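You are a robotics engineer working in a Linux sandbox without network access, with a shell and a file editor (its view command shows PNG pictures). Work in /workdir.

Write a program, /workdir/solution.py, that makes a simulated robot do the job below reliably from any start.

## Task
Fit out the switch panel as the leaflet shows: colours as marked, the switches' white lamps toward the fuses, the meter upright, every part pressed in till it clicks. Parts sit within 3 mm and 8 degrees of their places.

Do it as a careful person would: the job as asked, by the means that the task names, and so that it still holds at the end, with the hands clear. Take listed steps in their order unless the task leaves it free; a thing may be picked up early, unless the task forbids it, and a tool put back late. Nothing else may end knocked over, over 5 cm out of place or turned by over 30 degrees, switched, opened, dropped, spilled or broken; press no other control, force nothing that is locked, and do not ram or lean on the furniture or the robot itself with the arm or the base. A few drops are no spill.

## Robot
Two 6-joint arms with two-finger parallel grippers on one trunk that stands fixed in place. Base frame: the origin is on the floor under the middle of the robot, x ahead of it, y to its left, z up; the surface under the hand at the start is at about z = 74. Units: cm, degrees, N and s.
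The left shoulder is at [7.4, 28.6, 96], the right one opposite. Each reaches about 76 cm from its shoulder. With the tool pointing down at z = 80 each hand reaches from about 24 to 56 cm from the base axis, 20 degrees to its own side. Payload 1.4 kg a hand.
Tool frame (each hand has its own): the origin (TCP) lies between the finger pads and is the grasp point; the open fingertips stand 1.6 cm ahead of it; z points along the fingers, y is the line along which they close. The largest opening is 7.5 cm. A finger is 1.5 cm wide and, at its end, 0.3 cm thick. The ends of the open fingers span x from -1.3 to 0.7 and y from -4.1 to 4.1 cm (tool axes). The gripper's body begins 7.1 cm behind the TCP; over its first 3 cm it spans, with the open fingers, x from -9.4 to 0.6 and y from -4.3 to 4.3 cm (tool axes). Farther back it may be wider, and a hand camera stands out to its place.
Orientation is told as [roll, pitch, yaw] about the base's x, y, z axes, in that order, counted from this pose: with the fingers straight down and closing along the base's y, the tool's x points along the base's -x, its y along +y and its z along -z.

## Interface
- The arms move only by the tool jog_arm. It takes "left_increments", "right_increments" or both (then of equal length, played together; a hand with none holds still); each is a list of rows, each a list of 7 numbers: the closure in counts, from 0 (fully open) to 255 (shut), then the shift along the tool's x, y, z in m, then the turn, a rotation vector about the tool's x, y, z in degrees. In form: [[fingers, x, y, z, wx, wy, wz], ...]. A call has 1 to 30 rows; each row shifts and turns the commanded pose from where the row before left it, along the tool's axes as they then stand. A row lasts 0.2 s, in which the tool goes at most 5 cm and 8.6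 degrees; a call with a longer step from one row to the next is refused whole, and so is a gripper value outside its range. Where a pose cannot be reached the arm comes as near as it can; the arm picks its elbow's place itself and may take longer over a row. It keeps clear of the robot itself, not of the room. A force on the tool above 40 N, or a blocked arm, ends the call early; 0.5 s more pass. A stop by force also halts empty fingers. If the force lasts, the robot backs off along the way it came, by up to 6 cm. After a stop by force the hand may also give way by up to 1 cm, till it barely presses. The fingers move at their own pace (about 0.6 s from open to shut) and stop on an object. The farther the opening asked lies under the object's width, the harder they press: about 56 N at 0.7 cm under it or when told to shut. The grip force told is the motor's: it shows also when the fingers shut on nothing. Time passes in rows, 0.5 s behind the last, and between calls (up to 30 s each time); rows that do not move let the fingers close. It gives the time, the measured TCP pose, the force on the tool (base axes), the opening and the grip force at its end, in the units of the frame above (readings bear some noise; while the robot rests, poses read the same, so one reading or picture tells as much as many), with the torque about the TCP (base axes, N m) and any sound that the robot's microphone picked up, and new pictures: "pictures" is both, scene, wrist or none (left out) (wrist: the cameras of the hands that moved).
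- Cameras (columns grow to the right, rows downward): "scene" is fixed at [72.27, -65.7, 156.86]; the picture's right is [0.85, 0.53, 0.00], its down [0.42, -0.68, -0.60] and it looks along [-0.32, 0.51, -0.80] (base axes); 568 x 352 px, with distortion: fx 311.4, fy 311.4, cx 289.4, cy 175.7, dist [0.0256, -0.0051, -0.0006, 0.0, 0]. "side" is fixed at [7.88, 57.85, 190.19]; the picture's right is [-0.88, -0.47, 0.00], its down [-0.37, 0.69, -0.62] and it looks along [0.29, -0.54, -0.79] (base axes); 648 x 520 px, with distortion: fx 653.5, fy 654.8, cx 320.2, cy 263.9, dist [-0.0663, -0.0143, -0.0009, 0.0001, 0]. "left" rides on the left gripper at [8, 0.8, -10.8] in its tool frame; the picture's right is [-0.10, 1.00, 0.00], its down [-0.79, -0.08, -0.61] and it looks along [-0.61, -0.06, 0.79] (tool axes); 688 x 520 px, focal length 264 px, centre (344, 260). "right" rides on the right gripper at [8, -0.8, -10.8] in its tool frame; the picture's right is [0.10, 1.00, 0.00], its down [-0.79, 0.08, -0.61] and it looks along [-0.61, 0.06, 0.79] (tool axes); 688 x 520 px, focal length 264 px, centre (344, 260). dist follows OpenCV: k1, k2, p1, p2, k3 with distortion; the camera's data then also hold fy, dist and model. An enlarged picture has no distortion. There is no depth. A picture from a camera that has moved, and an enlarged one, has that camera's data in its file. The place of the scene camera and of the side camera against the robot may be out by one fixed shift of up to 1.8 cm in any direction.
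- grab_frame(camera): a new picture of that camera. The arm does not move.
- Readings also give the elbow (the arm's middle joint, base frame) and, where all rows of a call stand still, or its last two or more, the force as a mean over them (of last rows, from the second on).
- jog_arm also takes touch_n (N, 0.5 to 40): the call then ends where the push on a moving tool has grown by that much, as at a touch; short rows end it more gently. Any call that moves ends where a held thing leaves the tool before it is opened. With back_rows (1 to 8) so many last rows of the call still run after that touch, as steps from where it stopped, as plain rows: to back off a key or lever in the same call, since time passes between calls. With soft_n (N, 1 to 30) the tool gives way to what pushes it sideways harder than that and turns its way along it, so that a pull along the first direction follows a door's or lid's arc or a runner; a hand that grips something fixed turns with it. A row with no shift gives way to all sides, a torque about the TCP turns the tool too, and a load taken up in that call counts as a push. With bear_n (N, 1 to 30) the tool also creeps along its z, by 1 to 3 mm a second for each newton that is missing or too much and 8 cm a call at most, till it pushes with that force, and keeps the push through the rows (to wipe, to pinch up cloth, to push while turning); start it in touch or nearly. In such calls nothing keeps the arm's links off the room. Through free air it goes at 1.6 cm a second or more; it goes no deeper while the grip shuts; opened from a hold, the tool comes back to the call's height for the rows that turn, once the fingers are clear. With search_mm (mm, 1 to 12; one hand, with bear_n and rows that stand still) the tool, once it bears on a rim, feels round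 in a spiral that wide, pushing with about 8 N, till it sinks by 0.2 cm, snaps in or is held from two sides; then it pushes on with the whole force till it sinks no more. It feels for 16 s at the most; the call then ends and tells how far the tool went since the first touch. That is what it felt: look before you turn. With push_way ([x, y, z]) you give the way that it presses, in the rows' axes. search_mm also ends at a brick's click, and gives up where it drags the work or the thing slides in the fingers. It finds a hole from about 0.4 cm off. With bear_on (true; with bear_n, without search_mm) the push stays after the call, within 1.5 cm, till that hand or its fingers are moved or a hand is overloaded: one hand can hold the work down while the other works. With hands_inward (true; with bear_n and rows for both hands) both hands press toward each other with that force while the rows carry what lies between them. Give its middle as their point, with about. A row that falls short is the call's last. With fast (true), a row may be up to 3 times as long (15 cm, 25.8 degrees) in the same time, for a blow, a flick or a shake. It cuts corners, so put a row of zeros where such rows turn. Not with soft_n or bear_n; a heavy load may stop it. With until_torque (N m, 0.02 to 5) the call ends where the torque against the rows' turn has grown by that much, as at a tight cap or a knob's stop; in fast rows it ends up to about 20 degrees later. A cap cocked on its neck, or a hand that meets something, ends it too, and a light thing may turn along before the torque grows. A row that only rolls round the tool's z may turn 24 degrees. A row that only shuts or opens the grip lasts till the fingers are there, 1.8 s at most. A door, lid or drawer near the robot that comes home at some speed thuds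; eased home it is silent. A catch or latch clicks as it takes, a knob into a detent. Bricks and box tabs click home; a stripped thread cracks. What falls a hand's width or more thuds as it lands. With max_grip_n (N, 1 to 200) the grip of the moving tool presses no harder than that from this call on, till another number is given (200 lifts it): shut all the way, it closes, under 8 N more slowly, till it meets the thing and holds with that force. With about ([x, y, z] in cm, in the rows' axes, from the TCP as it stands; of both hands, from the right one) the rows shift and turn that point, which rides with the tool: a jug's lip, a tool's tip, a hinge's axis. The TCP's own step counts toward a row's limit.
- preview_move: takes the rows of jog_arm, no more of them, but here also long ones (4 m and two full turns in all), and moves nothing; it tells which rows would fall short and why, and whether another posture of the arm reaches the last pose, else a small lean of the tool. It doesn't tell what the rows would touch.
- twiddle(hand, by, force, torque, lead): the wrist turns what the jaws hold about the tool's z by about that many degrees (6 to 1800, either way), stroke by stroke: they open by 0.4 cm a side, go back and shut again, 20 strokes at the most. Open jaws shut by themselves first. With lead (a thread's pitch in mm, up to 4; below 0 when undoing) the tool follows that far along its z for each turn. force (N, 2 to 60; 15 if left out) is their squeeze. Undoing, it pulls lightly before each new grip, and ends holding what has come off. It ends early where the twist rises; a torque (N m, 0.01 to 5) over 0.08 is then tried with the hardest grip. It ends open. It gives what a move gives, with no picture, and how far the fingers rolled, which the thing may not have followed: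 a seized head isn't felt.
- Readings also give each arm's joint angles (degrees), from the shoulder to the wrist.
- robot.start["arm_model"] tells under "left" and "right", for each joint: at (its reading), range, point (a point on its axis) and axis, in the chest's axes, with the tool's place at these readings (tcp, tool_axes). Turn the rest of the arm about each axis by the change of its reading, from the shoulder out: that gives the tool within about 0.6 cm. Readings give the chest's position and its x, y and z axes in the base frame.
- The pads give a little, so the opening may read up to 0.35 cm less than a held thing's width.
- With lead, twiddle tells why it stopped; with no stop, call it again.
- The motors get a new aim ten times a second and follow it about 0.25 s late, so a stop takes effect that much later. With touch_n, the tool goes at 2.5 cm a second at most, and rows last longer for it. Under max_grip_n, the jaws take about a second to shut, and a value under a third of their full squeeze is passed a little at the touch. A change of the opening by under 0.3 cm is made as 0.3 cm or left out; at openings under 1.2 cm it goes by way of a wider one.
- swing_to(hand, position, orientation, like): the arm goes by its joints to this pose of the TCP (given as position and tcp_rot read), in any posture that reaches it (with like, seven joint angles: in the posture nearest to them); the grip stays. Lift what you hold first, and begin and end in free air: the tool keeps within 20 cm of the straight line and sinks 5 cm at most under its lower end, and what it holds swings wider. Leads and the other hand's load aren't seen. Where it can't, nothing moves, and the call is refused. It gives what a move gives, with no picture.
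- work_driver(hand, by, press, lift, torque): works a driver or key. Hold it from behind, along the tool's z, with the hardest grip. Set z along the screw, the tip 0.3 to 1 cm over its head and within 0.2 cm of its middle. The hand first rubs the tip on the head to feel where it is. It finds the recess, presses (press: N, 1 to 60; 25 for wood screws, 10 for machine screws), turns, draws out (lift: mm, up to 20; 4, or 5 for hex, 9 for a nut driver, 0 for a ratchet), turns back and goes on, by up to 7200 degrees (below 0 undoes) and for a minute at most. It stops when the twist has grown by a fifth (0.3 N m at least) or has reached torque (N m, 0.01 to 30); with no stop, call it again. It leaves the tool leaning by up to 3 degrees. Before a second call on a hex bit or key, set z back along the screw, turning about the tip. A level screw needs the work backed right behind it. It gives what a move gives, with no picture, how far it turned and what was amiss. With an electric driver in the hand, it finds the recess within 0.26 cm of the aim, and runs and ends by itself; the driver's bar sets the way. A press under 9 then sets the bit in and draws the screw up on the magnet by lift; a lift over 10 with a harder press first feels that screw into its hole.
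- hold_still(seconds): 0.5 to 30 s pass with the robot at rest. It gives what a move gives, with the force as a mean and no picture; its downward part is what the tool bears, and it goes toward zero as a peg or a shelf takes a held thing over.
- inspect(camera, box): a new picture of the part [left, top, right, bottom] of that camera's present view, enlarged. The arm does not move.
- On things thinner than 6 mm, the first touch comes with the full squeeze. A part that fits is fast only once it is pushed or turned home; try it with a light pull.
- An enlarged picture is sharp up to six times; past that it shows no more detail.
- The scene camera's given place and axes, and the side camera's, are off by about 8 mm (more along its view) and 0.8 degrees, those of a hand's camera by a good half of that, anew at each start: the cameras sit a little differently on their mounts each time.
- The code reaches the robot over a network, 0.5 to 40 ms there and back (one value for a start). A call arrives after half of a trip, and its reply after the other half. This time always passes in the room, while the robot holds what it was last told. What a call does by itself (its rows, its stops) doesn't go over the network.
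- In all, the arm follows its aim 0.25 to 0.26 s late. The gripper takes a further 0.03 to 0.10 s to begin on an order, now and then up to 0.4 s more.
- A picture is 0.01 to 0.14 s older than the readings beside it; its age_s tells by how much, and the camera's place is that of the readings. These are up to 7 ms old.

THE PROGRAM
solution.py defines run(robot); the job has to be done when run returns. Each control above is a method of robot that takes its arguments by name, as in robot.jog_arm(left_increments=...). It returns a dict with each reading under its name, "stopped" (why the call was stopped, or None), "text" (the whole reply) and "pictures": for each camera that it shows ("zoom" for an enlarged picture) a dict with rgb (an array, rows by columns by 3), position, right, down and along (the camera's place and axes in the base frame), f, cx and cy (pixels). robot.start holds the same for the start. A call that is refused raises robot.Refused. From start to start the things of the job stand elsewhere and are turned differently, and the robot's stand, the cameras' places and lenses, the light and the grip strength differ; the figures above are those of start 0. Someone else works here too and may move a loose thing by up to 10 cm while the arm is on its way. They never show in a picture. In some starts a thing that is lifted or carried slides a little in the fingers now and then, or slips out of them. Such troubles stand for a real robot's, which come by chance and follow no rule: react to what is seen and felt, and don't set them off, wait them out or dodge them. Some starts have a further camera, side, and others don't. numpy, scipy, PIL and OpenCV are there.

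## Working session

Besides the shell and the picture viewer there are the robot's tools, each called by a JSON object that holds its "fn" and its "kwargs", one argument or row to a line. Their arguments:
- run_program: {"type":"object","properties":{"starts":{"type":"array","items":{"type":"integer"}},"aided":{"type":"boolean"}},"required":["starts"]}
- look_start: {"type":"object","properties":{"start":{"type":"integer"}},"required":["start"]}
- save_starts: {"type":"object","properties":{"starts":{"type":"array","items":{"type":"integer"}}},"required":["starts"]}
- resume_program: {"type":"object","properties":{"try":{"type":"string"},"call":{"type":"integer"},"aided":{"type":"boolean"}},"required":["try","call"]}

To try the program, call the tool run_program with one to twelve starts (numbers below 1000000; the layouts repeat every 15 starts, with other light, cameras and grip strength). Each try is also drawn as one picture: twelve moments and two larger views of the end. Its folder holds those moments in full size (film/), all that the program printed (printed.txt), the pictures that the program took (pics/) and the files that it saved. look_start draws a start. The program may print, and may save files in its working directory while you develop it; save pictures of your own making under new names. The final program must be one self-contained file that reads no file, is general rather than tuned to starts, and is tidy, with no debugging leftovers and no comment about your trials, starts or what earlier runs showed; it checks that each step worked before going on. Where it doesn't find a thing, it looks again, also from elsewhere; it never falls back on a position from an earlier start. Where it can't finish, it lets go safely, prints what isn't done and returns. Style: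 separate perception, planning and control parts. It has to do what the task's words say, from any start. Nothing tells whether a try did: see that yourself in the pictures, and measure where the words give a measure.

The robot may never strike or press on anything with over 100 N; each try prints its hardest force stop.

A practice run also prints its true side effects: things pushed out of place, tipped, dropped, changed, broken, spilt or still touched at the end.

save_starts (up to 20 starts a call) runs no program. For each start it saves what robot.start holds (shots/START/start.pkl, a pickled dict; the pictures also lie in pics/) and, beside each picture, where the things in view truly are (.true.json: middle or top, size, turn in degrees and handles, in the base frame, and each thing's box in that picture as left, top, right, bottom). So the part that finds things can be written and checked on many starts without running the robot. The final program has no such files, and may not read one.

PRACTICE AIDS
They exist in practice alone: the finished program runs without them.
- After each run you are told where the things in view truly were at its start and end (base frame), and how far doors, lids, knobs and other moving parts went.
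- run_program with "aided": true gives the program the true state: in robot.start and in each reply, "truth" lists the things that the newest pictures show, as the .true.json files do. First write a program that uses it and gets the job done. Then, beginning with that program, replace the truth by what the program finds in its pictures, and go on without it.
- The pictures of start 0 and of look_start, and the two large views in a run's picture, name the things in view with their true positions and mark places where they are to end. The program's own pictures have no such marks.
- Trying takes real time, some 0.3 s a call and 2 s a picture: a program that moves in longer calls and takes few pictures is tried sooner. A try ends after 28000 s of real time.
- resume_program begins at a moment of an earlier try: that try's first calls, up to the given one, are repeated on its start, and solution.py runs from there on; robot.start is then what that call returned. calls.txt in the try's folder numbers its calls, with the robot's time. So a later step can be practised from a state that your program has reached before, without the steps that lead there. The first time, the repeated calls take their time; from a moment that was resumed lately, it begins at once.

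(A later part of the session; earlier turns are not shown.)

```bash
cd /workdir; cat src/a_geometry.py src/b_kinematics.py src/c_models.py src/d_catalogue.py
```

```text
"""Fits out the switch panel: fuses, fuse cover, switches, volt meter, power outlet, master key.

Units are cm, degrees and N. Poses are 4x4 matrices; most helpers also take stacks of them.
The file has these parts: geometry, the arms' kinematics, models of the things, perception,
planning, control, and the job itself.
"""
import copy
import itertools

import cv2
import numpy as np
from scipy.linalg import block_diag
from scipy.ndimage import gaussian_filter1d
from scipy.optimize import least_squares
from scipy.spatial import ConvexHull
from scipy.spatial.transform import Rotation

# =============================================================================================
# Geometry
# =============================================================================================

EX, EY, EZ = np.eye(3)


def unit(v):
    v = np.asarray(v, float)
    return v / np.maximum(np.linalg.norm(v, axis=-1, keepdims=True), 1e-12)


def rot(vector):
    """Rotation matrices of rotation vectors in degrees."""
    v = np.radians(np.asarray(vector, float))
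    angle = np.linalg.norm(v, axis=-1)[..., None, None]
    k = np.cross(np.eye(3), unit(v)[..., None, :])
    return np.eye(3) + np.sin(angle) * k + (1 - np.cos(angle)) * (k @ k)


def rotvec(matrix):
    return np.degrees(Rotation.from_matrix(matrix).as_rotvec())


def pose(rotation=np.eye(3), position=(0, 0, 0)):
    rotation, position = np.asarray(rotation, float), np.asarray(position, float)
    out = np.zeros(np.broadcast_shapes(rotation.shape[:-2], position.shape[:-1]) + (4, 4))
    out[..., :3, :3], out[..., :3, 3], out[..., 3, 3] = rotation, position, 1
    return out


def shift(position):
    return pose(position=position)


def turn(axis, angle):
    return pose(rot(np.asarray(angle, float)[..., None] * axis))


def inv(T):
    back = np.swapaxes(T[..., :3, :3], -1, -2)
    return pose(back, -(back @ T[..., :3, 3:])[..., 0])


def apply(T, points):
    """Points (n, 3), or one point, carried by the pose or by each pose of a stack."""
    points = np.asarray(points, float)
    if points.ndim == 1:
        return T[..., :3, :3] @ points + T[..., :3, 3]
    return points @ np.swapaxes(T[..., :3, :3], -1, -2) + T[..., None, :3, 3]


def nudge(twist):
    """Pose of a rotation vector and a shift, six numbers in all."""
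    twist = np.asarray(twist, float)
    return pose(rot(twist[..., :3]), twist[..., 3:])


def twist_of(T):
    return np.concatenate([rotvec(T[..., :3, :3]), T[..., :3, 3]], axis=-1)


def about(point, T):
    """The motion T, carried out about a point."""
    return shift(point) @ T @ shift(-np.asarray(point, float))


def angle_between(a, b):
    return np.degrees(np.arccos(np.clip(np.sum(unit(a) * unit(b), axis=-1), -1, 1)))


def align(a, b):
    """Smallest rotation that takes direction a to direction b."""
    axis = np.cross(a, b)
    if np.linalg.norm(axis) < 1e-9 and np.ndim(axis) == 1:
        axis = np.cross(a, EX if abs(unit(a)[0]) < 0.9 else EY)
    return rot(unit(axis) * angle_between(a, b)[..., None])


def heading(v):
    return np.degrees(np.arctan2(v[..., 1], v[..., 0]))


def ramp(value, low, high):
    """0 at low, 1 at high, and constant beyond them."""
    return np.clip((value - low) / (high - low), 0, 1)


def corners(low, high):
    return np.array(list(itertools.product(*zip(low, high))), float)
# =============================================================================================
# Kinematics
# =============================================================================================

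HANDS = ("left", "right")
SIDE = {"left": 1.0, "right": -1.0}
TOOL_DOWN = np.diag([-1.0, 1.0, -1.0])

# Six joints a side, both sides counted alike: azimuth, shoulder, elbow, wrist pitch, yaw, roll.
JOINT_AXES = np.array([EZ, EY, EY, EY, -EZ, EX])
JOINT_ORIGINS = np.array([[0, 0, 0], [2, 0, 0], [0, 0, 26.4], [24.5, 0, 6], [7.4, 0, 0], [0, 0, 0]])
JOINT_ZERO = np.array([0, 0, 90, 0, 0, 0.0])
JOINT_LOW = np.array([-148, -88, 25, -88, -88, -118.0])      # the elbow is kept bent
JOINT_HIGH = np.array([148, 118, 175, 88, 88, 118.0])
STRAIGHT_ELBOW = np.degrees(np.arctan2(6, 24.5))
FLANGE = pose(rot([0, 90, 0]), [16.63, 0, -4.4])
LINK_MASSES = ((1, [0, 0, 13], 1.47), (2, [12, 0, 5.4], 0.98), (3, [6, 0, 2.5], 0.47),
               (4, [3.5, 0, 0], 0.4), (5, [7.6, 0, -0.9], 0.75))
GIVE = np.array([0, 0.05, 0.05, 0.35, 0.4, 0.4])          # degrees a N m, behind the encoders


def links(q):
    """Frames of the six links and of the tool, from the arm's foot."""
    q = np.asarray(q, float) - JOINT_ZERO
    frames, T = [], np.eye(4)
    for j in range(6):
        T = T @ pose(rot(q[..., j, None] * JOINT_AXES[j]), JOINT_ORIGINS[j])
        frames.append(T)
    return frames + [T @ FLANGE]


def solve_joints(T):
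    """Joint angles, elbow up, for tool poses from the arm's foot; NaN where out of reach."""
    wrist = T @ inv(FLANGE)
    centre = wrist[..., :3, 3]
    azimuth = heading(centre)
    R = rot(-azimuth[..., None] * EZ) @ wrist[..., :3, :3]
    yaw = np.arcsin(np.clip(-R[..., 1, 0], -1, 1))
    pitch = np.arctan2(-R[..., 2, 0], R[..., 0, 0])
    roll = np.arctan2(-R[..., 1, 2], R[..., 1, 1])
    out = np.hypot(centre[..., 0], centre[..., 1]) - 2 - 7.4 * np.cos(pitch)
    up = centre[..., 2] + 7.4 * np.sin(pitch)
    upper, fore = 26.4, np.hypot(24.5, 6)
    cosine = (out ** 2 + up ** 2 - upper ** 2 - fore ** 2) / (2 * upper * fore)
    bend = np.arccos(np.where(np.abs(cosine) <= 1, cosine, np.nan))
    shoulder = np.degrees(np.arctan2(out, up)
                          - np.arctan2(fore * np.sin(bend), upper + fore * np.cos(bend)))
    elbow = np.degrees(bend) + STRAIGHT_ELBOW
    return np.stack([azimuth, shoulder, elbow, np.degrees(pitch) - shoulder - elbow + 90,
                     np.degrees(yaw), np.degrees(roll)], axis=-1)


def jacobian(frames, point):
    """Turn and shift (rad, cm) of a point that rides on the tool, for a radian of each joint."""
    axes = np.stack([frames[j][..., :3, :3] @ JOINT_AXES[j] for j in range(6)], axis=-2)
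    arms = np.stack([point - frames[j][..., :3, 3] for j in range(6)], axis=-2)
    return np.swapaxes(np.concatenate([axes, np.cross(axes, arms)], axis=-1), -1, -2)


def gravity_torque(q):
    frames = links(q)
    torque = np.zeros(np.shape(q))
    for link, centre, mass in LINK_MASSES:
        lift = jacobian(frames, apply(frames[link], centre))[..., 5, :link + 1]
        torque[..., :link + 1] -= 0.0981 * mass * lift
    return torque


def joint_margin(q):
    """Degrees left to the nearest joint limit; -1 if unreachable."""
    return np.nan_to_num(np.minimum(q - JOINT_LOW, JOINT_HIGH - q).min(axis=-1), nan=-1)


def reading_pose(reply, hand):
    rotation = Rotation.from_euler("xyz", reply[hand + "_tcp_rot"], degrees=True).as_matrix()
    return pose(rotation @ TOOL_DOWN, reply[hand + "_position"])


def camera_pose(picture):
    axes = np.array([picture["right"], picture["down"], picture["along"]], float).T
    return pose(Rotation.from_matrix(axes).as_matrix(), picture["position"])


class Chain:
    """One arm: where its readings say it is, and where it truly is once calibrated."""

    # Spread of the unknowns: the foot's pose, the joints' zeros, the camera's pose on the hand.
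    SPREAD = np.array([0.4, 1.2, 0.5] + [1.0] * 3 + [0.5, 1, 1, 3, 2, 3] + [0.4] * 3 + [0.5] * 3)

    def __init__(self, start, hand):
        self.hand = hand
        points = np.array(start["arm_model"][hand]["point"])
        chest = np.round(start["chest position"], 1)
        self.foot = shift(chest + [points[0, 0], points[0, 1], points[1, 2]])
        self.given_mount = inv(reading_pose(start, hand)) @ camera_pose(start["pictures"][hand])
        self.fingertips = []        # pairs of a point on the tool and its ray in the camera
        self.set_errors(np.zeros(18))

    def set_errors(self, errors):
        self.errors = errors
        self.base = self.foot @ nudge(errors[:6])
        self.zeros = errors[6:12]
        self.mount = self.given_mount @ nudge(errors[12:])

    def read_joints(self, reply):
        """The joint readings, refined by the tool's position, which is told more finely."""
        q = np.array(reply[self.hand + "_joint angles"], float)[[0, 1, 3, 4, 5, 6]]
        q[4] -= 90
        if self.hand == "left":
            q *= [-1, 1, 1, 1, -1, -1]
        frames = links(q)
        J = np.radians(jacobian(frames, frames[-1][:3, 3])[3:])
        miss = np.array(reply[self.hand + "_position"]) - apply(self.foot, frames[-1][:3, 3])
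        return q + J.T @ np.linalg.solve(J @ J.T + 0.1 * np.eye(3), miss)

    def nominal(self, q):
        """The tool's pose as the robot itself reckons it."""
        return self.foot @ links(q)[-1]

    def frames(self, q):
        return [self.base @ T for T in links(q + self.zeros + GIVE * gravity_torque(q))]

    def tool(self, q):
        return self.frames(q)[-1]

    def joints_for(self, T):
        q = solve_joints(inv(self.base) @ T) - self.zeros
        return q - GIVE * gravity_torque(q)
# =============================================================================================
# Models of the things
# =============================================================================================


class Prism:
    """A convex outline drawn up from one height to another. Without thickness it is a print."""

    def __init__(self, colour, outline, bottom, top, bevel=0.0):
        self.colour, self.bottom, self.top, self.bevel = colour, bottom, top, bevel
        self.outline = np.asarray(outline, float)
        self.flat = bottom == top
        ring = np.c_[self.outline, np.zeros(len(outline))]
        self.vertices = np.r_[ring + bottom * EZ, ring + top * EZ]
        self.sides = unit(np.cross(np.roll(ring, -1, axis=0) - ring, EZ))
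        self.planes = np.r_[np.c_[self.sides, -np.sum(self.sides * ring, axis=1)],
                            [[0, 0, -1, bottom], [0, 0, 1, -top]]]

    def edges(self):
        """The ends of each edge's core line, and the normals of the faces that meet there."""
        count = len(self.sides)
        before = np.roll(self.sides, 1, axis=0)
        inward = (self.sides + before) / (1 + np.sum(self.sides * before, axis=1, keepdims=True))
        low = self.vertices[:count] - self.bevel * (inward - EZ)
        high = self.vertices[count:] - self.bevel * (inward + EZ)
        for i in range(count):
            j = (i + 1) % count
            if self.flat:
                yield high[i], high[j], self.sides[i] + 1e3 * EZ, self.sides[i] - 1e3 * EZ
            else:
                yield high[i], high[j], self.sides[i], EZ
                yield low[i], low[j], self.sides[i], -EZ
                yield low[i], high[i], self.sides[i], before[i]


def block(colour, width, depth, bottom, top, at=(0, 0), bevel=0.0):
    outline = np.array([[-1, -1], [1, -1], [1, 1], [-1, 1]]) * [width / 2, depth / 2]
    return Prism(colour, outline + at, bottom, top, bevel)


def disc(colour, diameter, bottom, top, at=(0, 0), bevel=0.0):
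    angles = np.radians(np.arange(0, 360, 9))
    outline = diameter / 2 * np.c_[np.cos(angles), np.sin(angles)]
    return Prism(colour, outline + at, bottom, top, bevel)


def frame(colour, width, depth, wall, bottom, top):
    return ([block(colour, width, wall, bottom, top, (0, s * (depth - wall) / 2)) for s in (-1, 1)]
            + [block(colour, wall, depth, bottom, top, (s * (width - wall) / 2, 0)) for s in (-1, 1)])


class Shape:
    """A stack of prisms, with points spread along its edges for fitting it to pictures."""

    def __init__(self, prisms, spacing=0.16):
        self.prisms = prisms
        self.solids = [prism for prism in prisms if not prism.flat]
        self.vertices = np.concatenate([prism.vertices for prism in self.solids])
        self.low, self.high = self.vertices.min(axis=0), self.vertices.max(axis=0)
        self.centre = (self.low + self.high) / 2
        self.radius = np.linalg.norm(self.vertices - self.centre, axis=1).max()
        rows = []
        for number, prism in enumerate(prisms):
            for start, end, first, second in prism.edges():
                length = np.linalg.norm(end - start)
                count = int(np.clip(length / spacing, 1, 24))
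                for part in (np.arange(count) + 1) / (count + 1):
                    rows.append([*start + part * (end - start), *unit(end - start), *first, *second,
                                 prism.bevel, number])
        rows = np.array(rows)
        self.core, self.along, self.first, self.second = np.split(rows[:, :12], 4, axis=1)
        self.bevel, self.owner = rows[:, 12], rows[:, 13].astype(int)
        self.colour = np.array([prism.colour for prism in prisms])[self.owner]
        self.printed = np.array([prism.flat for prism in prisms])[self.owner]


def ray_entry(planes, eye, points, grown=0.0):
    """Share of the way from the eye to each point at which a convex body is met; inf if never."""
    start = planes[:, :3] @ eye + planes[:, 3] - grown
    slope = (points - eye) @ planes[:, :3].T
    slope[np.abs(slope) < 1e-9] = 1e-9
    share = -start / slope
    near = np.where(slope < 0, share, 0).max(axis=1, initial=0)
    far = np.where(slope > 0, share, np.inf).min(axis=1)
    return np.where(near < far, near, np.inf)


def moved_planes(T, planes):
    normals = planes[:, :3] @ T[:3, :3].T
    return np.c_[normals, planes[:, 3] - normals @ T[:3, 3]]


def hull_planes(points):
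    return np.unique(np.round(ConvexHull(points).equations, 5), axis=0)


def rest_pose(shape, down):
    """The shape on a level top, centred over the origin, on its stable face nearest to down."""
    planes = hull_planes(shape.vertices)
    face = planes[np.argmax(planes[:, :3] @ unit(down))]
    T = pose(align(face[:3], -EZ), [0, 0, -face[3]])
    return shift(-apply(T, shape.centre) * [1, 1, 0]) @ T
# The panel's frame: origin in the middle of its face, x along it, y toward the fuses, z up.
# A part's frame: origin in the middle of the end that goes in first, axes as the panel's.

TABLE = 74.0
PANEL_HEIGHT = 3.8
RAIL_HEIGHT = 0.95
COLUMNS = (-10.5, -6.5, -2.5, 1.5)
SWITCH_COLOURS = ("yellow", "blue", "green", "red")
FUSE_COLOURS = ("orange", "red", "blue", "yellow")
SWITCH_ROW, FUSE_ROW = -2.0, 4.0
COVER_AT, METER_AT, OUTLET_AT, KEY_AT = (-4.5, FUSE_ROW), (8.8, 3.6), (10.6, -2.0), (5.8, -2.0)


def panel_shape():
    arc = np.radians(np.arange(0, 91, 30))
    outline = [0.57 * np.c_[np.cos(arc + k * np.pi / 2), np.sin(arc + k * np.pi / 2)]
               + np.multiply(signs, [12.92, 6.22])
               for k, signs in enumerate([(1, 1), (-1, 1), (-1, -1), (1, -1)])]
    prisms = [Prism("black", np.concatenate(outline), 0.18 - PANEL_HEIGHT, 0),
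              block("hole", 15.4, 1.4, 0, RAIL_HEIGHT, COVER_AT),
              block("hole", 1.245, 0.845, 0, 0, KEY_AT), block("hole", 4.445, 2.445, 0, 0, METER_AT),
              disc("hole", 2.845, 0, 0, OUTLET_AT)]
    for x, switch, fuse in zip(COLUMNS, SWITCH_COLOURS, FUSE_COLOURS):
        prisms += [block("hole", 2.045, 3.645, 0, 0, (x, SWITCH_ROW)),
                   block("hole", 1.945, 0.545, RAIL_HEIGHT, RAIL_HEIGHT, (x, FUSE_ROW)),
                   block(switch, 2.43, 0.43, 0.02, 0.02, (x, -4.6)),
                   block(fuse, 0.84, 0.84, 0.02, 0.02, (x - 0.9, 2.0))]
    return Shape(prisms, spacing=0.25)


def fuse_shape(colour):
    blades = [block("metal", 0.53, 0.05, 0, 0.675, (x, 0)) for x in (-0.465, 0.465)]
    return Shape([block(colour, 1.88, 0.51, 0.675, 1.9, bevel=0.06)] + blades, spacing=0.09)


def switch_shape(colour):
    return Shape([block(colour, 2.0, 3.58, 0, 2.0, bevel=0.11),
                  block("black", 2.4, 4.2, 1.98, 2.31, bevel=0.1),
                  block(colour, 1.95, 3.36, 2.3, 3.5, bevel=0.2),
                  block("white", 1.17, 0.83, 3.51, 3.51, (0, 0.93))])


def meter_shape():
    scale = [block(colour, 1.24, 0.45, 2.83, 2.83, (x, 0.65))
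             for colour, x in (("red", -1.24), ("yellow", 0), ("green", 1.24))]
    return Shape([block("black", 4.4, 2.4, 0, 1.8, bevel=0.11),
                  block("black", 5.0, 3.0, 1.8, 2.8, bevel=0.12),
                  block("white", 4.45, 2.44, 2.82, 2.82)] + scale)


PANEL = panel_shape()
COVER = Shape(frame("white", 16.08, 2.13, 0.29, 0, 0.45) + frame("white", 16.0, 2.05, 0.28, 2.35, 2.38))
OUTLET = Shape([disc("black", 2.8, 0, 1.94, bevel=0.1), disc("black", 3.6, 1.94, 3.0),
                disc("metal", 2.39, 3.0, 3.0), disc("black", 1.95, 3.01, 3.01)])
KEY = Shape([block("red", 2.95, 0.66, 1.92, 3.79, bevel=0.17), disc("red", 2.0, 1.6, 1.92),
             block("red", 1.17, 0.77, 0, 1.6, bevel=0.08)])
WOODEN_BLOCK = Shape([block("timber", 19.0, 5.0, 0, 1.7), block("hole", 1.3, 0.9, 1.7, 1.7, (7, 0))]
                     + [block("hole", 2.0, 0.6, 1.7, 1.7, (x, 0)) for x in (-7, -3.5, 0, 3.5)], 0.25)

LEAFLET = Shape([Prism("white", [[-9.65, 0], [9.65, 0], [0, 26.5]], -21, 21)], spacing=0.8)


class Kind:
    """A part: its shape, how it may lie, and where and how it goes into the panel.

    rests are the directions that may point down; on the first few, steady, it may be set down.
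    jaws are its axes along which it can be gripped, and turns the turns that leave it alike.
    It starts to go in at the height mouth, is home depth lower, and its fit is plug wide.
    """

    def __init__(self, name, shape, at, mouth, depth, plug, rests, steady, jaws, turns=(0, 180),
                 solids=None, squeeze=30, over=False, hollow=0.0):
        self.name, self.shape, self.colour = name, shape, shape.prisms[0].colour
        self.colours = {self.colour, "white"} if name == "volt meter" else {self.colour}
        self.mouth, self.depth, self.plug = shift([*at, mouth]), depth, np.array(plug)
        self.seat = self.mouth @ shift(-depth * EZ)
        self.rests = [rest_pose(shape, down) for down in rests]
        self.steady = self.rests[:steady]
        self.jaws, self.turns = jaws, turn(EZ, np.array(turns))
        self.marked = len(turns) == 1
        self.flat = np.min(shape.high - shape.low) < 1
        self.solids, self.squeeze = solids or shape.solids, squeeze
        self.over = over        # it goes over a rail instead of into a hole
        self.hollow = hollow    # the gap that the fingertips leave when they press on its top
        self.hull = hull_planes(shape.vertices)
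        self.corners = shape.vertices[ConvexHull(shape.vertices).vertices]
        self.skin = np.r_[self.corners, shape.core[::len(shape.core) // 40]]

    def nearest_turn(self, T, expected):
        """Of the poses in which the part looks as in T, the one nearest to the expected one."""
        choices = T @ self.turns
        return choices[np.argmax(np.einsum("kij,ij->k", choices[:, :3, :3], expected[:3, :3]))]


FUSES = [Kind(colour + " fuse", fuse_shape(colour), (x, FUSE_ROW), RAIL_HEIGHT, 0.92, (1.9, 0.5),
              [EY, EX, EZ], 1, (EX, EY)) for colour, x in zip(FUSE_COLOURS, COLUMNS)]
FUSE_COVER = Kind("fuse cover", COVER, COVER_AT, RAIL_HEIGHT, RAIL_HEIGHT, (15.4, 1.4),
                  [-EZ, EY, EZ], 2, (EY, EZ), solids=[block("white", 16.0, 2.06, 0, 2.38)],
                  squeeze=15, over=True)
SWITCHES = [Kind(colour + " switch", switch_shape(colour), (x, SWITCH_ROW), 0, 1.98, (2.0, 3.6),
                 [-EZ, (1, 0, -0.1), (-1, 0, -0.1), (0, 1, -0.15), (0, -1, -0.15), EZ], 3,
                 (EX, EY, EZ), turns=(0,)) for colour, x in zip(SWITCH_COLOURS, COLUMNS)]
VOLT_METER = Kind("volt meter", meter_shape(), METER_AT, 0, 1.8, (4.4, 2.4),
                  [-EZ, (0, 1, -0.15), (0, -1, -0.15), (1, 0, -0.15), (-1, 0, -0.15), EZ], 3,
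                  (EX, EY, EZ), turns=(0,))
POWER_OUTLET = Kind("power outlet", OUTLET, OUTLET_AT, 0, 1.94, (2.8, 2.8),
                    [-EZ, (0, 1, -0.2), EZ], 2, (EX,), turns=range(0, 360, 20), hollow=2.5)
MASTER_KEY = Kind("master key", KEY, KEY_AT, 0, 1.6, (1.2, 0.8),
                  [(0, 1, 0.35), (0, 1, -0.35), EX, EZ, -EZ], 1, (EX, EY), squeeze=60)
PARTS = [*FUSES, FUSE_COVER, *SWITCHES, VOLT_METER, POWER_OUTLET, MASTER_KEY]   # the leaflet's order


# The hand, in the tool's frame. A finger's outline as x, z, and its thickness at each z.
FINGER_OUTLINE = np.array([[0.6, -7.1], [0.6, 1.58], [-0.48, 1.58], [-1.65, 0], [-3.3, -2], [-5, -4],
                           [-9.4, -5.6], [-9.4, -7.1]])
FINGER_THICKNESS = ([-7.1, -5.5, -3.5, -1.5, 0, 1.58], [2.35, 2.35, 1.45, 0.75, 0.42, 0.28])
PALM = corners([-9.4, -4.6, -10.1], [0.6, 4.6, -5.6])
TIP = np.array([0.06, 0, 1.58])
WIDEST = 7.5


def finger_points(outline, opening):
    """Points on the inner and outer faces of the two fingers."""
    x, z = outline.T
    thickness = np.interp(z, *FINGER_THICKNESS)
    return [np.concatenate([np.c_[x, side * (opening / 2 + share * thickness), z] for share in (0, 1)])
            for side in (-1, 1)]


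def hand_blinds(tool, opening):
    """The fingers and the palm as convex bodies."""
    tips = finger_points(np.r_[FINGER_OUTLINE[1:6], [[0.6, -4]]], opening)
    roots = finger_points(np.r_[FINGER_OUTLINE[[0, 5, 6, 7]], [[0.6, -4]]], opening)
    return [moved_planes(tool, hull_planes(points)) for points in tips + roots + [PALM]]


def dense_outline():
    points = []
    for start, end in zip(FINGER_OUTLINE[:-1], FINGER_OUTLINE[1:]):
        share = 0.0
        while share < 1:
            points.append(start + share * (end - start))
            share += np.interp(points[-1][1], [-5, 0], [1.6, 0.45]) / np.linalg.norm(end - start)
    return np.array(points + [[-0.3, 0.5], [-0.8, -0.7], [-1.3, -2], [-2, -3.5]])


def doubted(balls):
    """Balls that allow for more doubt the farther they lie from the fingertips."""
    distance = np.linalg.norm((balls[:, :3] - TIP)[:, ::2], axis=1)
    return np.c_[balls[:, :3], balls[:, 3] + 0.04 * np.maximum(distance - 0.6, 0)]


FINGER_BALLS = doubted(np.array([[*point, 0] for points in finger_points(dense_outline(), 0)
                                 for point in points]))
HAND_BALLS = doubted(np.array(
    [[x, y, -8.6, 1.7] for x in (-8.2, -5.7, -3.2, -0.7) for y in (-3.4, -1.1, 1.1, 3.4)]
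    + [[-4.4, 0, z, 3.3] for z in (-12, -14.5, -17, -19.5)]
    + [[x, 0, -12.3, 1.0] for x in (0, 2, 4, 6)]
    + [[*point, 0.3] for point in apply(pose(rot(-37.6 * EY), [8.7, 0, -11.8]),
                                        corners([-1, -1.9, -1], [1, 1.9, 1]))]))
LINK_BALLS = {1: [[0, 0, z, 4.5] for z in (8, 14, 20, 26)],
              2: [[x, 0, 6, 4.2] for x in (0, 6, 12, 18, 24.5)],
              3: [[3.5, 0, 0, 4], [7.4, 0, 0, 3.8], [7.4, 0, 4, 3.6], [7.4, 0, 7, 3.6]]}


def hand_balls(opening):
    """The hand as points with radii, at one opening or at each of several."""
    sides = np.r_[np.repeat([-0.5, 0.5], len(FINGER_BALLS) // 2), np.zeros(len(HAND_BALLS))]
    return np.r_[FINGER_BALLS, HAND_BALLS] + np.multiply.outer(opening, np.outer(sides, [0, 1, 0, 0]))


def carried(T, balls):
    balls = np.asarray(balls, float)
    points = apply(T, balls[..., :3])
    return np.concatenate([points, np.broadcast_to(balls[..., 3:], points.shape[:-1] + (1,))], -1)


def link_balls(frames):
    return np.concatenate([carried(frames[link], balls) for link, balls in LINK_BALLS.items()], -2)
```

```bash
cd /workdir; cat src/e_vision.py src/f1_calibration.py src/f2_finding.py
```

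```text
# =============================================================================================
# Perception: pictures, colours, and the fitting of shapes
# =============================================================================================

# Tints, told by log(red / green) and log(blue / green) against the bench's wood:
# direction and its tolerance in degrees, and the strength from which the tint counts.
TINTS = {"red": (0, 28, 0.5), "orange": (-60, 17, 0.45), "yellow": (-90, 11, 0.5),
         "green": (198, 28, 0.45), "blue": (126, 24, 0.8)}
NEUTRAL = np.array([-0.2, 0.33])
WOOD = np.array([190.0, 152.0, 106.0])


def wood_colour(rgb):
    hsv = cv2.cvtColor(rgb, cv2.COLOR_RGB2HSV)
    wooden = cv2.inRange(hsv, (9, 60, 70), (25, 180, 255)) > 0
    return np.median(rgb[wooden], axis=0) if wooden.mean() > 0.1 else WOOD


def level(colour, logs):
    """A measure that is higher on things of this colour than around them."""
    red, green, blue = np.moveaxis(logs, -1, 0)
    if colour in TINTS:
        way = np.radians(TINTS[colour][0])
        return (red - green) * np.cos(way) + (blue - green) * np.sin(way)
    if colour in ("black", "hole"):
        return -np.maximum(np.maximum(red, green - 0.2), blue - 0.55)
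    if colour == "white":
        return np.minimum(np.minimum(red + 0.55, green + 0.35), blue)
    if colour == "timber":
        return 2 * green
    return 2 * (blue - 0.6 * red)


def likeness(colour, logs):
    """From 0 to 1: how surely a pixel has this colour."""
    red, green, blue = np.moveaxis(logs, -1, 0)
    tint = np.stack([red - green, blue - green], axis=-1)
    if colour in TINTS:
        way, tolerance, strength = TINTS[colour]
        off = np.abs((heading(tint) - way + 180) % 360 - 180)
        return (ramp(level(colour, logs), 0.6 * strength, 1.4 * strength)
                * ramp(off, 1.4 * tolerance, 0.6 * tolerance))
    grey = ramp(np.linalg.norm(tint - NEUTRAL, axis=-1), 0.36, 0.2)
    if colour == "hole":
        return ramp(level(colour, logs), 0.8, 1.3)
    if colour == "black":
        darkness = level(colour, logs)
        return np.maximum(ramp(darkness, 1.0, 1.4), grey * ramp(darkness, 0.3, 0.7))
    if colour == "timber":
        return ramp(np.linalg.norm(tint, axis=-1), 0.25, 0.12) * ramp(green, -0.9, -0.5)
    return grey * (ramp(green, -0.4, 0.0) if colour == "white" else ramp(green, -0.9, -0.5))


class View:
    """A picture, its camera's pose, and the convex bodies that may hide things in it."""

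    def __init__(self, rgb, lens, camera, wood, blinds=()):
        self.rgb, self.lens, self.camera, self.wood = rgb, lens, camera, wood
        self.blinds = list(blinds)
        self.eye = camera[:3, 3]
        self.size = np.array(rgb.shape[1::-1])

    def with_blinds(self, blinds):
        return View(self.rgb, self.lens, self.camera, self.wood, self.blinds + list(blinds))

    def logs(self, rgb):
        return np.log(rgb + 12.0) - np.log(self.wood + 12.0)

    def project(self, points):
        local = apply(inv(self.camera), points)
        return local[..., :2] / np.maximum(local[..., 2:], 1e-3) * self.lens[0, 0] + self.lens[:2, 2]

    def rays(self, pixels):
        flat = (np.asarray(pixels, float) - self.lens[:2, 2]) / self.lens[0, 0]
        return unit(np.concatenate([flat, np.ones_like(flat[..., :1])], -1) @ self.camera[:3, :3].T)

    def on_level(self, pixels, height):
        """Where these pixels' rays meet a level plane."""
        rays = self.rays(pixels)
        return self.eye + rays * ((height - self.eye[2]) / np.minimum(rays[..., 2:], -1e-3))

    def shows(self, points, border=2.0, grown=0.1):
        pixels = self.project(points)
        seen = np.all((pixels > border) & (pixels < self.size - 1 - border), axis=-1)
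        for planes in self.blinds:
            seen &= ray_entry(planes, self.eye, points, grown) > 1
        return seen

    def sample(self, pixels):
        pixels = pixels.astype(np.float32)
        if not hasattr(self, "smooth"):
            self.smooth = cv2.GaussianBlur(self.rgb.astype(np.float32), (0, 0), 0.7)
        return cv2.remap(self.smooth, pixels[..., 0], pixels[..., 1], cv2.INTER_LINEAR,
                         borderMode=cv2.BORDER_REPLICATE)


def outline_points(shape, T, view):
    """The points of the shape's outlines that the view shows, with tangent, outward way, colour."""
    eye = apply(inv(T), view.eye)
    ray = unit(shape.core - eye)
    kept = np.nonzero(np.sum(ray * shape.first, axis=1) * np.sum(ray * shape.second, axis=1) < 0)[0]
    along, owner, colour = shape.along[kept], shape.owner[kept], shape.colour[kept]
    outward = unit(np.cross(along, ray[kept]))
    first, second = shape.first[kept], shape.second[kept]
    outward *= np.sign(np.sum(outward * (first + second), axis=1, keepdims=True))
    face = np.where(np.sum(outward * (first - second), axis=1, keepdims=True) > 0, first, second)
    points = shape.core[kept] + shape.bevel[kept, None] * face
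    seen = view.shows(apply(T, points)) & (np.abs(np.sum(along * ray[kept], axis=1)) < 0.99)
    for number, prism in enumerate(shape.prisms):
        if not prism.flat:
            hidden = ray_entry(prism.planes, eye, points, -0.015) < 1
            merged = np.isfinite(ray_entry(prism.planes, eye, points + 0.05 * outward))
            merged &= (colour == prism.colour) & ~shape.printed[kept]
            seen &= (owner == number) | ~(hidden | merged)
    return points[seen], along[seen], outward[seen], colour[seen]


def find_edges(shape, T, view, reach):
    """Looks across the shape's outlines, up to reach cm to each side, for the picture's edges.

    Gives the outline points, their pixel normals, the pixels found, the pixels per cm there,
    and whether an edge was found.
    """
    points, along, outward, colour = outline_points(shape, T, view)
    if not len(points):
        return points, np.zeros((0, 2)), np.zeros((0, 2)), np.zeros(0), np.zeros(0, bool)
    pixels = view.project(apply(T, points))
    tangent = unit(view.project(apply(T, points + 0.01 * along)) - pixels)
    normal = (view.project(apply(T, points + 0.01 * outward)) - pixels) / 0.01
    normal -= tangent * np.sum(normal * tangent, axis=1, keepdims=True)
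    scale, normal = np.linalg.norm(normal, axis=1), unit(normal)
    step = np.maximum(reach * scale / 14, 0.5)
    places = np.arange(-18, 19)
    lines = pixels[:, None] + (step[:, None] * places)[..., None] * normal[:, None]
    rgb = sum(view.sample(lines + side * tangent[:, None]) for side in (-1.5, 0, 1.5)) / 3
    logs = view.logs(rgb)
    levels = np.zeros(rgb.shape[:2])
    for name in set(colour):
        levels[colour == name] = level(name, logs[colour == name])
    fall = -gaussian_filter1d(levels, 1.6, axis=1, order=1)
    contrast = np.linalg.norm(gaussian_filter1d(rgb, 1.4, axis=1, order=1), axis=2)
    fall[colour == "metal"] = np.abs(fall[colour == "metal"])       # it may mirror light or dark
    merit = np.sqrt(np.clip(fall, 0, None) * contrast) * np.exp(-0.5 * (places / 14) ** 2)
    rough = merit.argmax(axis=1)
    best = np.where(np.abs(places - places[rough, None]) <= 3, contrast, -1).argmax(axis=1)
    best = np.clip(best, 1, len(places) - 2)
    rows = np.arange(len(points))
    before, peak, after = (contrast[rows, best + k] for k in (-1, 0, 1))
    fine = np.clip(0.5 * (before - after) / np.minimum(before - 2 * peak + after, -1e-6), -1, 1)
    found = (peak >= np.maximum(before, after)) & (peak > 1.2) & (fall[rows, rough] > 0.02)
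    found &= np.abs(places[best]) < 16
    return points, normal, pixels + ((places[best] + fine) * step)[:, None] * normal, scale, found


class Fit:
    """A fitted pose, its information matrix, and the share of the outlines that bear it out."""

    def __init__(self, T, information, share, count):
        self.pose, self.information, self.share, self.count = T, information, share, count


def fit_shape(shape, guess, views, spread, reaches=(0.4, 0.25, 0.12, 0.07, 0.05), expected=None,
              axes=np.eye(3)):
    """Moves the shape till its outlines lie on the views' edges.

    spread tells how far the pose may lie from the expected one: degrees about the axes, then cm
    along them at the shape's centre. A seventh unknown takes up the swelling of bright or dark
    things by blur, which would otherwise pass for distance.
    """
    expected = guess if expected is None else expected
    basis = block_diag(axes, axes, 1)
    prior = basis @ np.diag(1 / np.r_[spread, 0.5] ** 2) @ basis.T
    T, swelling = guess, 0.0
    for reach in reaches:
        edges = [find_edges(shape, T, view, reach) for view in views]
        for _ in range(3):
            centre = apply(T, shape.centre)
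            rows, misses, scales = [], [], []
            for view, (points, normal, pixels, scale, found) in zip(views, edges):
                world = apply(T, points[found])
                local = apply(inv(view.camera), world)
                normal, depth = normal[found], local[:, 2:]
                slope = np.c_[normal, -np.sum(normal * local[:, :2], axis=1) / depth[:, 0]]
                slope = slope * view.lens[0, 0] / depth @ view.camera[:3, :3].T
                rows.append(np.c_[np.radians(np.cross(world - centre, slope)), slope,
                                  np.ones(len(world))])
                misses.append(np.sum((pixels[found] - view.project(world)) * normal, axis=1))
                scales.append(scale[found])
            rows, misses, scales = map(np.concatenate, (rows, misses, scales))
            noises = np.hypot(0.6, (0.008 + reach / 8) * scales)
            misses -= swelling
            weight = 1 / (noises ** 2 + misses ** 2) / 4
            information = rows.T @ (weight[:, None] * rows)
            strayed = np.r_[rotvec(T[:3, :3] @ expected[:3, :3].T),
                            centre - apply(expected, shape.centre), swelling]
            step = np.linalg.solve(information + prior, rows.T @ (weight * misses) - prior @ strayed)
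            T, swelling = about(centre, nudge(step[:6])) @ T, swelling + step[6]
    count = sum(len(found) for *_, found in edges)
    coupling = information[:6, 6]
    information = information[:6, :6] - np.outer(coupling, coupling) / (information + prior)[6, 6]
    return Fit(T, information, np.sum(np.abs(misses) < np.hypot(1.2, 0.045 * scales)) / max(count, 1), count)


class Patch(View):
    """The part of a view around a point, as a camera aimed at that point would show it."""

    def __init__(self, view, point, radius, density):
        half = int(radius * density) + 1
        focal = density * np.linalg.norm(point - view.eye)
        axes = align(view.camera[:3, 2], point - view.eye) @ view.camera[:3, :3]
        lens = np.array([[focal, 0, half], [0, focal, half], [0, 0, 1]])
        super().__init__(np.zeros((2 * half + 1,) * 2 + (3,)), lens, pose(axes, view.eye), view.wood)
        grid = np.stack(np.meshgrid(*[np.arange(2 * half + 1)] * 2), axis=-1).reshape(-1, 2)
        points = self.eye + self.rays(grid) * focal / density
        self.rgb = view.sample(view.project(points).reshape(*self.size, 2))
        self.clear = view.shows(points).reshape(self.size).astype(np.float32)
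        self.maps = {}

    def likeness(self, colour):
        if colour not in self.maps:
            self.maps[colour] = likeness(colour, self.logs(self.rgb)).astype(np.float32) * self.clear
        return self.maps[colour]

    def paint(self, shape, T):
        """For each colour the pixels where the shape would show it, and the rim around them all."""
        height = apply(inv(T), self.eye)[2]
        names = sorted(set(shape.colour))
        canvas = np.zeros(self.size, np.uint8)
        for prism in sorted(shape.prisms, key=lambda p: (
                -abs(height - np.clip(height, p.bottom, p.top)), p.flat == (height > p.top))):
            pixels = np.clip(self.project(apply(T, prism.vertices)), -2000, 2000)
            cv2.fillConvexPoly(canvas, cv2.convexHull(np.round(pixels * 8).astype(np.int32)),
                               names.index(prism.colour) + 1, shift=3)
        rim = (cv2.dilate(canvas, np.ones((7, 7))) > 0) & (canvas == 0)
        return {name: canvas == number + 1 for number, name in enumerate(names)}, rim

    def terms(self, shape, T):
        """Pairs of evidence and mask; their products add up to the support for this pose."""
        masks, rim = self.paint(shape, T)
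        terms = [(2 * self.likeness(name) - 0.7 * self.clear - 0.3, mask)
                 for name, mask in masks.items()]
        return terms + [(-self.likeness(shape.prisms[0].colour), rim)]

    def support(self, shape, T):
        """How well the colours bear the pose out, from -1 to 1, and the share of it in sight."""
        terms = self.terms(shape, T)
        body = np.any([mask for _, mask in terms[:-1]], axis=0)
        in_sight = self.clear[body].sum()
        total = sum((evidence * self.clear)[mask].sum() for evidence, mask in terms)
        return total / max(in_sight, 1), in_sight / max(body.sum(), 1)

    def slide(self, shape, T):
        """The level shift of the shape that the colours bear out best, and the support for it."""
        terms = self.terms(shape, T)
        left, top, width, height = cv2.boundingRect(terms[-1][1].astype(np.uint8))
        if not width:
            return -np.inf, T
        window = np.s_[top:top + height, left:left + width]
        total = sum(cv2.matchTemplate(evidence, mask[window].astype(np.float32), cv2.TM_CCORR)
                    for evidence, mask in terms if mask.any())
        _, best, _, corner = cv2.minMaxLoc(total)
        centre = apply(T, shape.centre)
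        moved = self.on_level(self.project(centre) + corner - [left, top], centre[2])
        return best, shift(moved - centre) @ T


def patch_for(shape, view, point, slack, fineness=1.0):
    return Patch(view, point, 1.15 * shape.radius + slack, fineness * max(24 / shape.radius, 6))


def rough_poses(shape, rests, view, near, slack, count=4):
    """The likeliest few unlike poses of a shape that rests on a level top close to a point."""
    patch = patch_for(shape, view, near + EZ * (apply(rests[0], shape.centre)[2]), slack)
    step = 12 if shape.radius < 5 else 4
    tried = []
    for rest, yaw in itertools.product(rests, range(0, 360, step)):
        tried.append(patch.slide(shape, shift(near) @ turn(EZ, yaw) @ rest))
    chosen = []
    for _, T in sorted(tried, key=lambda item: -item[0]):
        if len(chosen) < count and all(np.linalg.norm(rotvec(T[:3, :3].T @ other[:3, :3])) > 2.5 * step
                                       for other in chosen):
            chosen.append(T)
    return chosen
# =============================================================================================
# Perception: calibrating the arms on the panel
# =============================================================================================

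JOINT_PLAY = 0.1        # degrees that a joint may lie off its reading by chance


class Sighting:
    """The panel as a hand's camera saw it, and the joint readings that went with it."""

    def __init__(self, chain, q, fit):
        self.chain, self.q = chain, q
        frames = chain.frames(q)
        self.in_camera = inv(frames[-1] @ chain.mount) @ fit.pose
        J = jacobian(frames, apply(fit.pose, PANEL.centre))
        J[3:] = np.radians(J[3:])
        scatter = np.linalg.inv(fit.information + 1e-3 * np.eye(6)) + JOINT_PLAY ** 2 * J @ J.T
        scatter += np.diag([0.04] * 3 + [0.015] * 3) ** 2
        self.whitening = np.linalg.cholesky(np.linalg.inv(scatter)).T

    def miss(self, panel):
        """How far from the panel the arm, as now calibrated, saw it."""
        seen = self.chain.tool(self.q) @ self.chain.mount @ self.in_camera
        return np.linalg.norm(seen[:3, 3] - panel[:3, 3])


def find_fingertip(view, tool, tip):
    """The camera's ray to a fingertip that stands out against the bench, or None."""
    patch = Patch(view, apply(tool, tip), 1.0, 100)
    patch.clear[:] = 1
    dark = (patch.likeness("black") > 0.5).astype(np.uint8)
    _, labels, stats, _ = cv2.connectedComponentsWithStats(dark)
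    if len(stats) != 2 or not dark[-1].any():
        return None
    rows, columns = np.nonzero(dark)
    crest = rows < rows.min() + 8
    if rows.min() < 10 or not 10 < np.ptp(columns[crest]) < 40:
        return None
    ray = patch.rays([columns[crest].mean(), rows.min()])
    return view.camera[:3, :3].T @ ray


def panel_pose(x, y, yaw):
    return pose(rot(yaw * EZ), [x, y, TABLE + PANEL_HEIGHT])


def levelled(panel):
    return panel_pose(*panel[:2, 3], heading(panel[:3, 0]))


def calibrate(sightings, panel):
    """Sets the arms' errors so that all sightings agree, and gives the panel's pose."""
    chains = list({id(sighting.chain): sighting.chain for sighting in sightings}.values())
    groups = [[s for s in sightings if s.chain is chain] for chain in chains]

    def misses(x):
        panel, out = panel_pose(*x[:3]), []
        for chain, group, errors in zip(chains, groups, np.split(x[3:], len(chains))):
            chain.set_errors(errors)
            seen = (chain.tool(np.array([s.q for s in group])) @ chain.mount
                    @ np.array([s.in_camera for s in group]))
            miss = np.c_[rotvec(seen[:, :3, :3] @ panel[:3, :3].T),
                         apply(seen, PANEL.centre) - apply(panel, PANEL.centre)]
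            miss = (np.array([s.whitening for s in group]) @ miss[..., None])[..., 0]
            out += [(miss / (1 + np.mean(miss ** 2, axis=1, keepdims=True) / 9) ** 0.25).ravel(),
                    errors / chain.SPREAD]
            out += [np.cross(apply(inv(chain.mount), tip), ray) / 0.03 for tip, ray in chain.fingertips]
        return np.concatenate(out)

    start = np.concatenate([[*panel[:2, 3], heading(panel[:3, 0])]] + [c.errors for c in chains])
    best = least_squares(misses, start, method="lm").x
    misses(best)
    return panel_pose(*best[:3])


def most_telling(chain, known, choices):
    """Of these joint angles, the ones at which one more sighting would tell the most."""
    errors, joints = chain.errors, np.concatenate([np.reshape(known, (-1, 6)), choices])
    back = inv(chain.tool(joints) @ chain.mount)
    slopes = []
    for change in np.diag(chain.SPREAD * 0.01):
        chain.set_errors(errors + change)
        slopes.append(twist_of(back @ chain.tool(joints) @ chain.mount) * 100)
    chain.set_errors(errors)
    J = np.stack(slopes, axis=-1) / np.array([0.15] * 3 + [0.06] * 3)[:, None]
    gains = np.swapaxes(J, 1, 2) @ J
    sofar = np.eye(len(errors)) + gains[:len(known)].sum(axis=0)
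    return choices[np.argmax(np.linalg.slogdet(sofar + gains[len(known):])[1])]
# =============================================================================================
# Perception: finding things on the bench
# =============================================================================================

MAP_STEP = 0.25
MAP_X, MAP_Y = np.arange(20, 92, MAP_STEP), np.arange(-74, 60, MAP_STEP)


def map_points(height):
    return np.stack(np.broadcast_arrays(MAP_X[:, None], MAP_Y, height), axis=-1)


def level_map(view, height, blinds=()):
    """The view's colours on a level grid over the bench, and where the view shows that grid."""
    points = map_points(height)
    seen = view.with_blinds(blinds).shows(points.reshape(-1, 3), grown=0.4).reshape(points.shape[:2])
    return view.logs(view.sample(np.clip(view.project(points), -9, 9999))), seen


def find_panel(view):
    """The panel's fit in a wide view, or None."""
    logs, seen = level_map(view, TABLE + PANEL_HEIGHT)
    dark = likeness("black", logs) * seen * (MAP_X[:, None] > 28) * (MAP_X[:, None] < 72)
    dark = cv2.GaussianBlur(dark.astype(np.float32), (0, 0), 5 / MAP_STEP)
    near = map_points(TABLE)[np.unravel_index(dark.argmax(), dark.shape)]
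    fits = [fit_shape(PANEL, guess, [view], [5, 5, 8, 3, 3, 3], (1.5, 1, 0.7, 0.4, 0.25, 0.15))
            for guess in rough_poses(PANEL, [shift(PANEL_HEIGHT * EZ)], view, near, 7, count=3)]
    best = max(fits, key=lambda fit: fit.share * (fit.count > 150))
    return best if best.share > 0.5 and best.count > 150 else None


def best_placement(evidence, pattern, radius, yaws):
    """The pose on the bench at which a pattern of weights, a function of x and y, scores best."""
    line = np.arange(-radius, radius + MAP_STEP / 2, MAP_STEP)
    grid = np.stack(np.broadcast_arrays(line[:, None], line, 0), axis=-1)
    placements = []
    for yaw in yaws:
        x, y, _ = np.moveaxis(grid @ rot(yaw * EZ), -1, 0)
        weights = pattern(x, y).astype(np.float32)
        scores = cv2.filter2D(evidence.astype(np.float32), -1, weights, borderType=cv2.BORDER_CONSTANT)
        cell = np.unravel_index(scores.argmax(), scores.shape)
        placements.append((scores[cell], pose(rot(yaw * EZ), [MAP_X[cell[0]], MAP_Y[cell[1]], TABLE])))
    return max(placements, key=lambda placement: placement[0])


def find_leaflet(views):
    """The pose of the leaflet, from where its front meets the wood in wide views; or None."""
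    logs, seen = map(np.array, zip(*[level_map(view, TABLE) for view in views]))
    bare = (likeness("timber", logs) * seen).max(axis=0)
    depth, _, width = LEAFLET.high

    def pattern(x, y):
        inside = (np.abs(x + depth - 2) < 2) & (np.abs(y) < width)
        around = (np.abs(x + depth - 0.5) < 3.5) & (np.abs(y) < width + 3) & ~inside
        return around / around.sum() - inside / inside.sum()

    score, T = best_placement((2 * bare - 1) * seen.any(axis=0), pattern, 28, np.arange(-45, 45, 1.0))
    return T @ turn(EX, 90) if score > 1.2 else None


def find_wooden_block(views, blinds):
    """The pose of the wooden block, from its row of dark slots in wide views; or None."""
    logs, seen = map(np.array, zip(*[level_map(view, TABLE + WOODEN_BLOCK.high[2], blinds) for view in views]))
    dark = (ramp(logs[..., 1], 0.1, -0.6) * seen).sum(axis=0) / np.maximum(seen.sum(axis=0), 1)

    def pattern(x, y):
        points = np.stack([x, y, np.ones_like(x)], axis=-1)
        top, *slots = [(points @ prism.planes[:4, [0, 1, 3]].T).max(axis=-1) < 0 for prism in WOODEN_BLOCK.prisms]
        slots = np.any(slots, axis=0)
        rest = (top & ~slots) * (1 + 9 * (np.abs(y) < 0.3))
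        return slots / slots.sum() - 1.5 * rest / rest.sum()

    score, T = best_placement(dark, pattern, 10, np.arange(0, 360, 2.0))
    return T if score > 0.2 else None


def find_blobs(view, colours, blinds):
    """Where a wide view shows these colours: the colour, the place, whether it lies amid wood."""
    logs = view.logs(cv2.GaussianBlur(view.rgb.astype(np.float32), (0, 0), 0.7))
    view, wooden = view.with_blinds(blinds), likeness("timber", logs)
    blobs = []
    for colour in sorted(colours):
        pixels = np.argwhere(likeness(colour, logs) > 0.4)[:, ::-1]
        points = view.on_level(pixels, TABLE + 0.6)
        kept = np.all((points[:, :2] > [MAP_X[0], MAP_Y[0]]) & (points[:, :2] < [MAP_X[-1], MAP_Y[-1]]), axis=1)
        kept[kept] = view.shows(points[kept], grown=0.3)
        pixels, points = pixels[kept], points[kept]
        mask = np.zeros(view.rgb.shape[:2], np.uint8)
        mask[pixels[:, 1], pixels[:, 0]] = 1
        labels = cv2.connectedComponents(cv2.dilate(mask, np.ones((5, 5))))[1]
        depths = apply(inv(view.camera), points)[:, 2]
        areas = depths ** 3 / np.linalg.norm(points - view.eye, axis=1) / view.lens[0, 0] ** 2
        owners = labels[pixels[:, 1], pixels[:, 0]]
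        for label in np.unique(owners):
            area, spot = areas[owners == label].sum(), points[owners == label]
            if (0.2 if colour in TINTS else 1.5) < area < 70 and np.ptp(spot, axis=0).max() < 24:
                inner, outer = (cv2.dilate(np.uint8(labels == label), np.ones((n, n))) for n in (9, 17))
                blobs.append((area, colour, spot.mean(axis=0), wooden[outer > inner].mean() > 0.3))
    return [blob[1:] for blob in sorted(blobs, key=lambda blob: (blob[1] not in TINTS, -blob[0]))]
```

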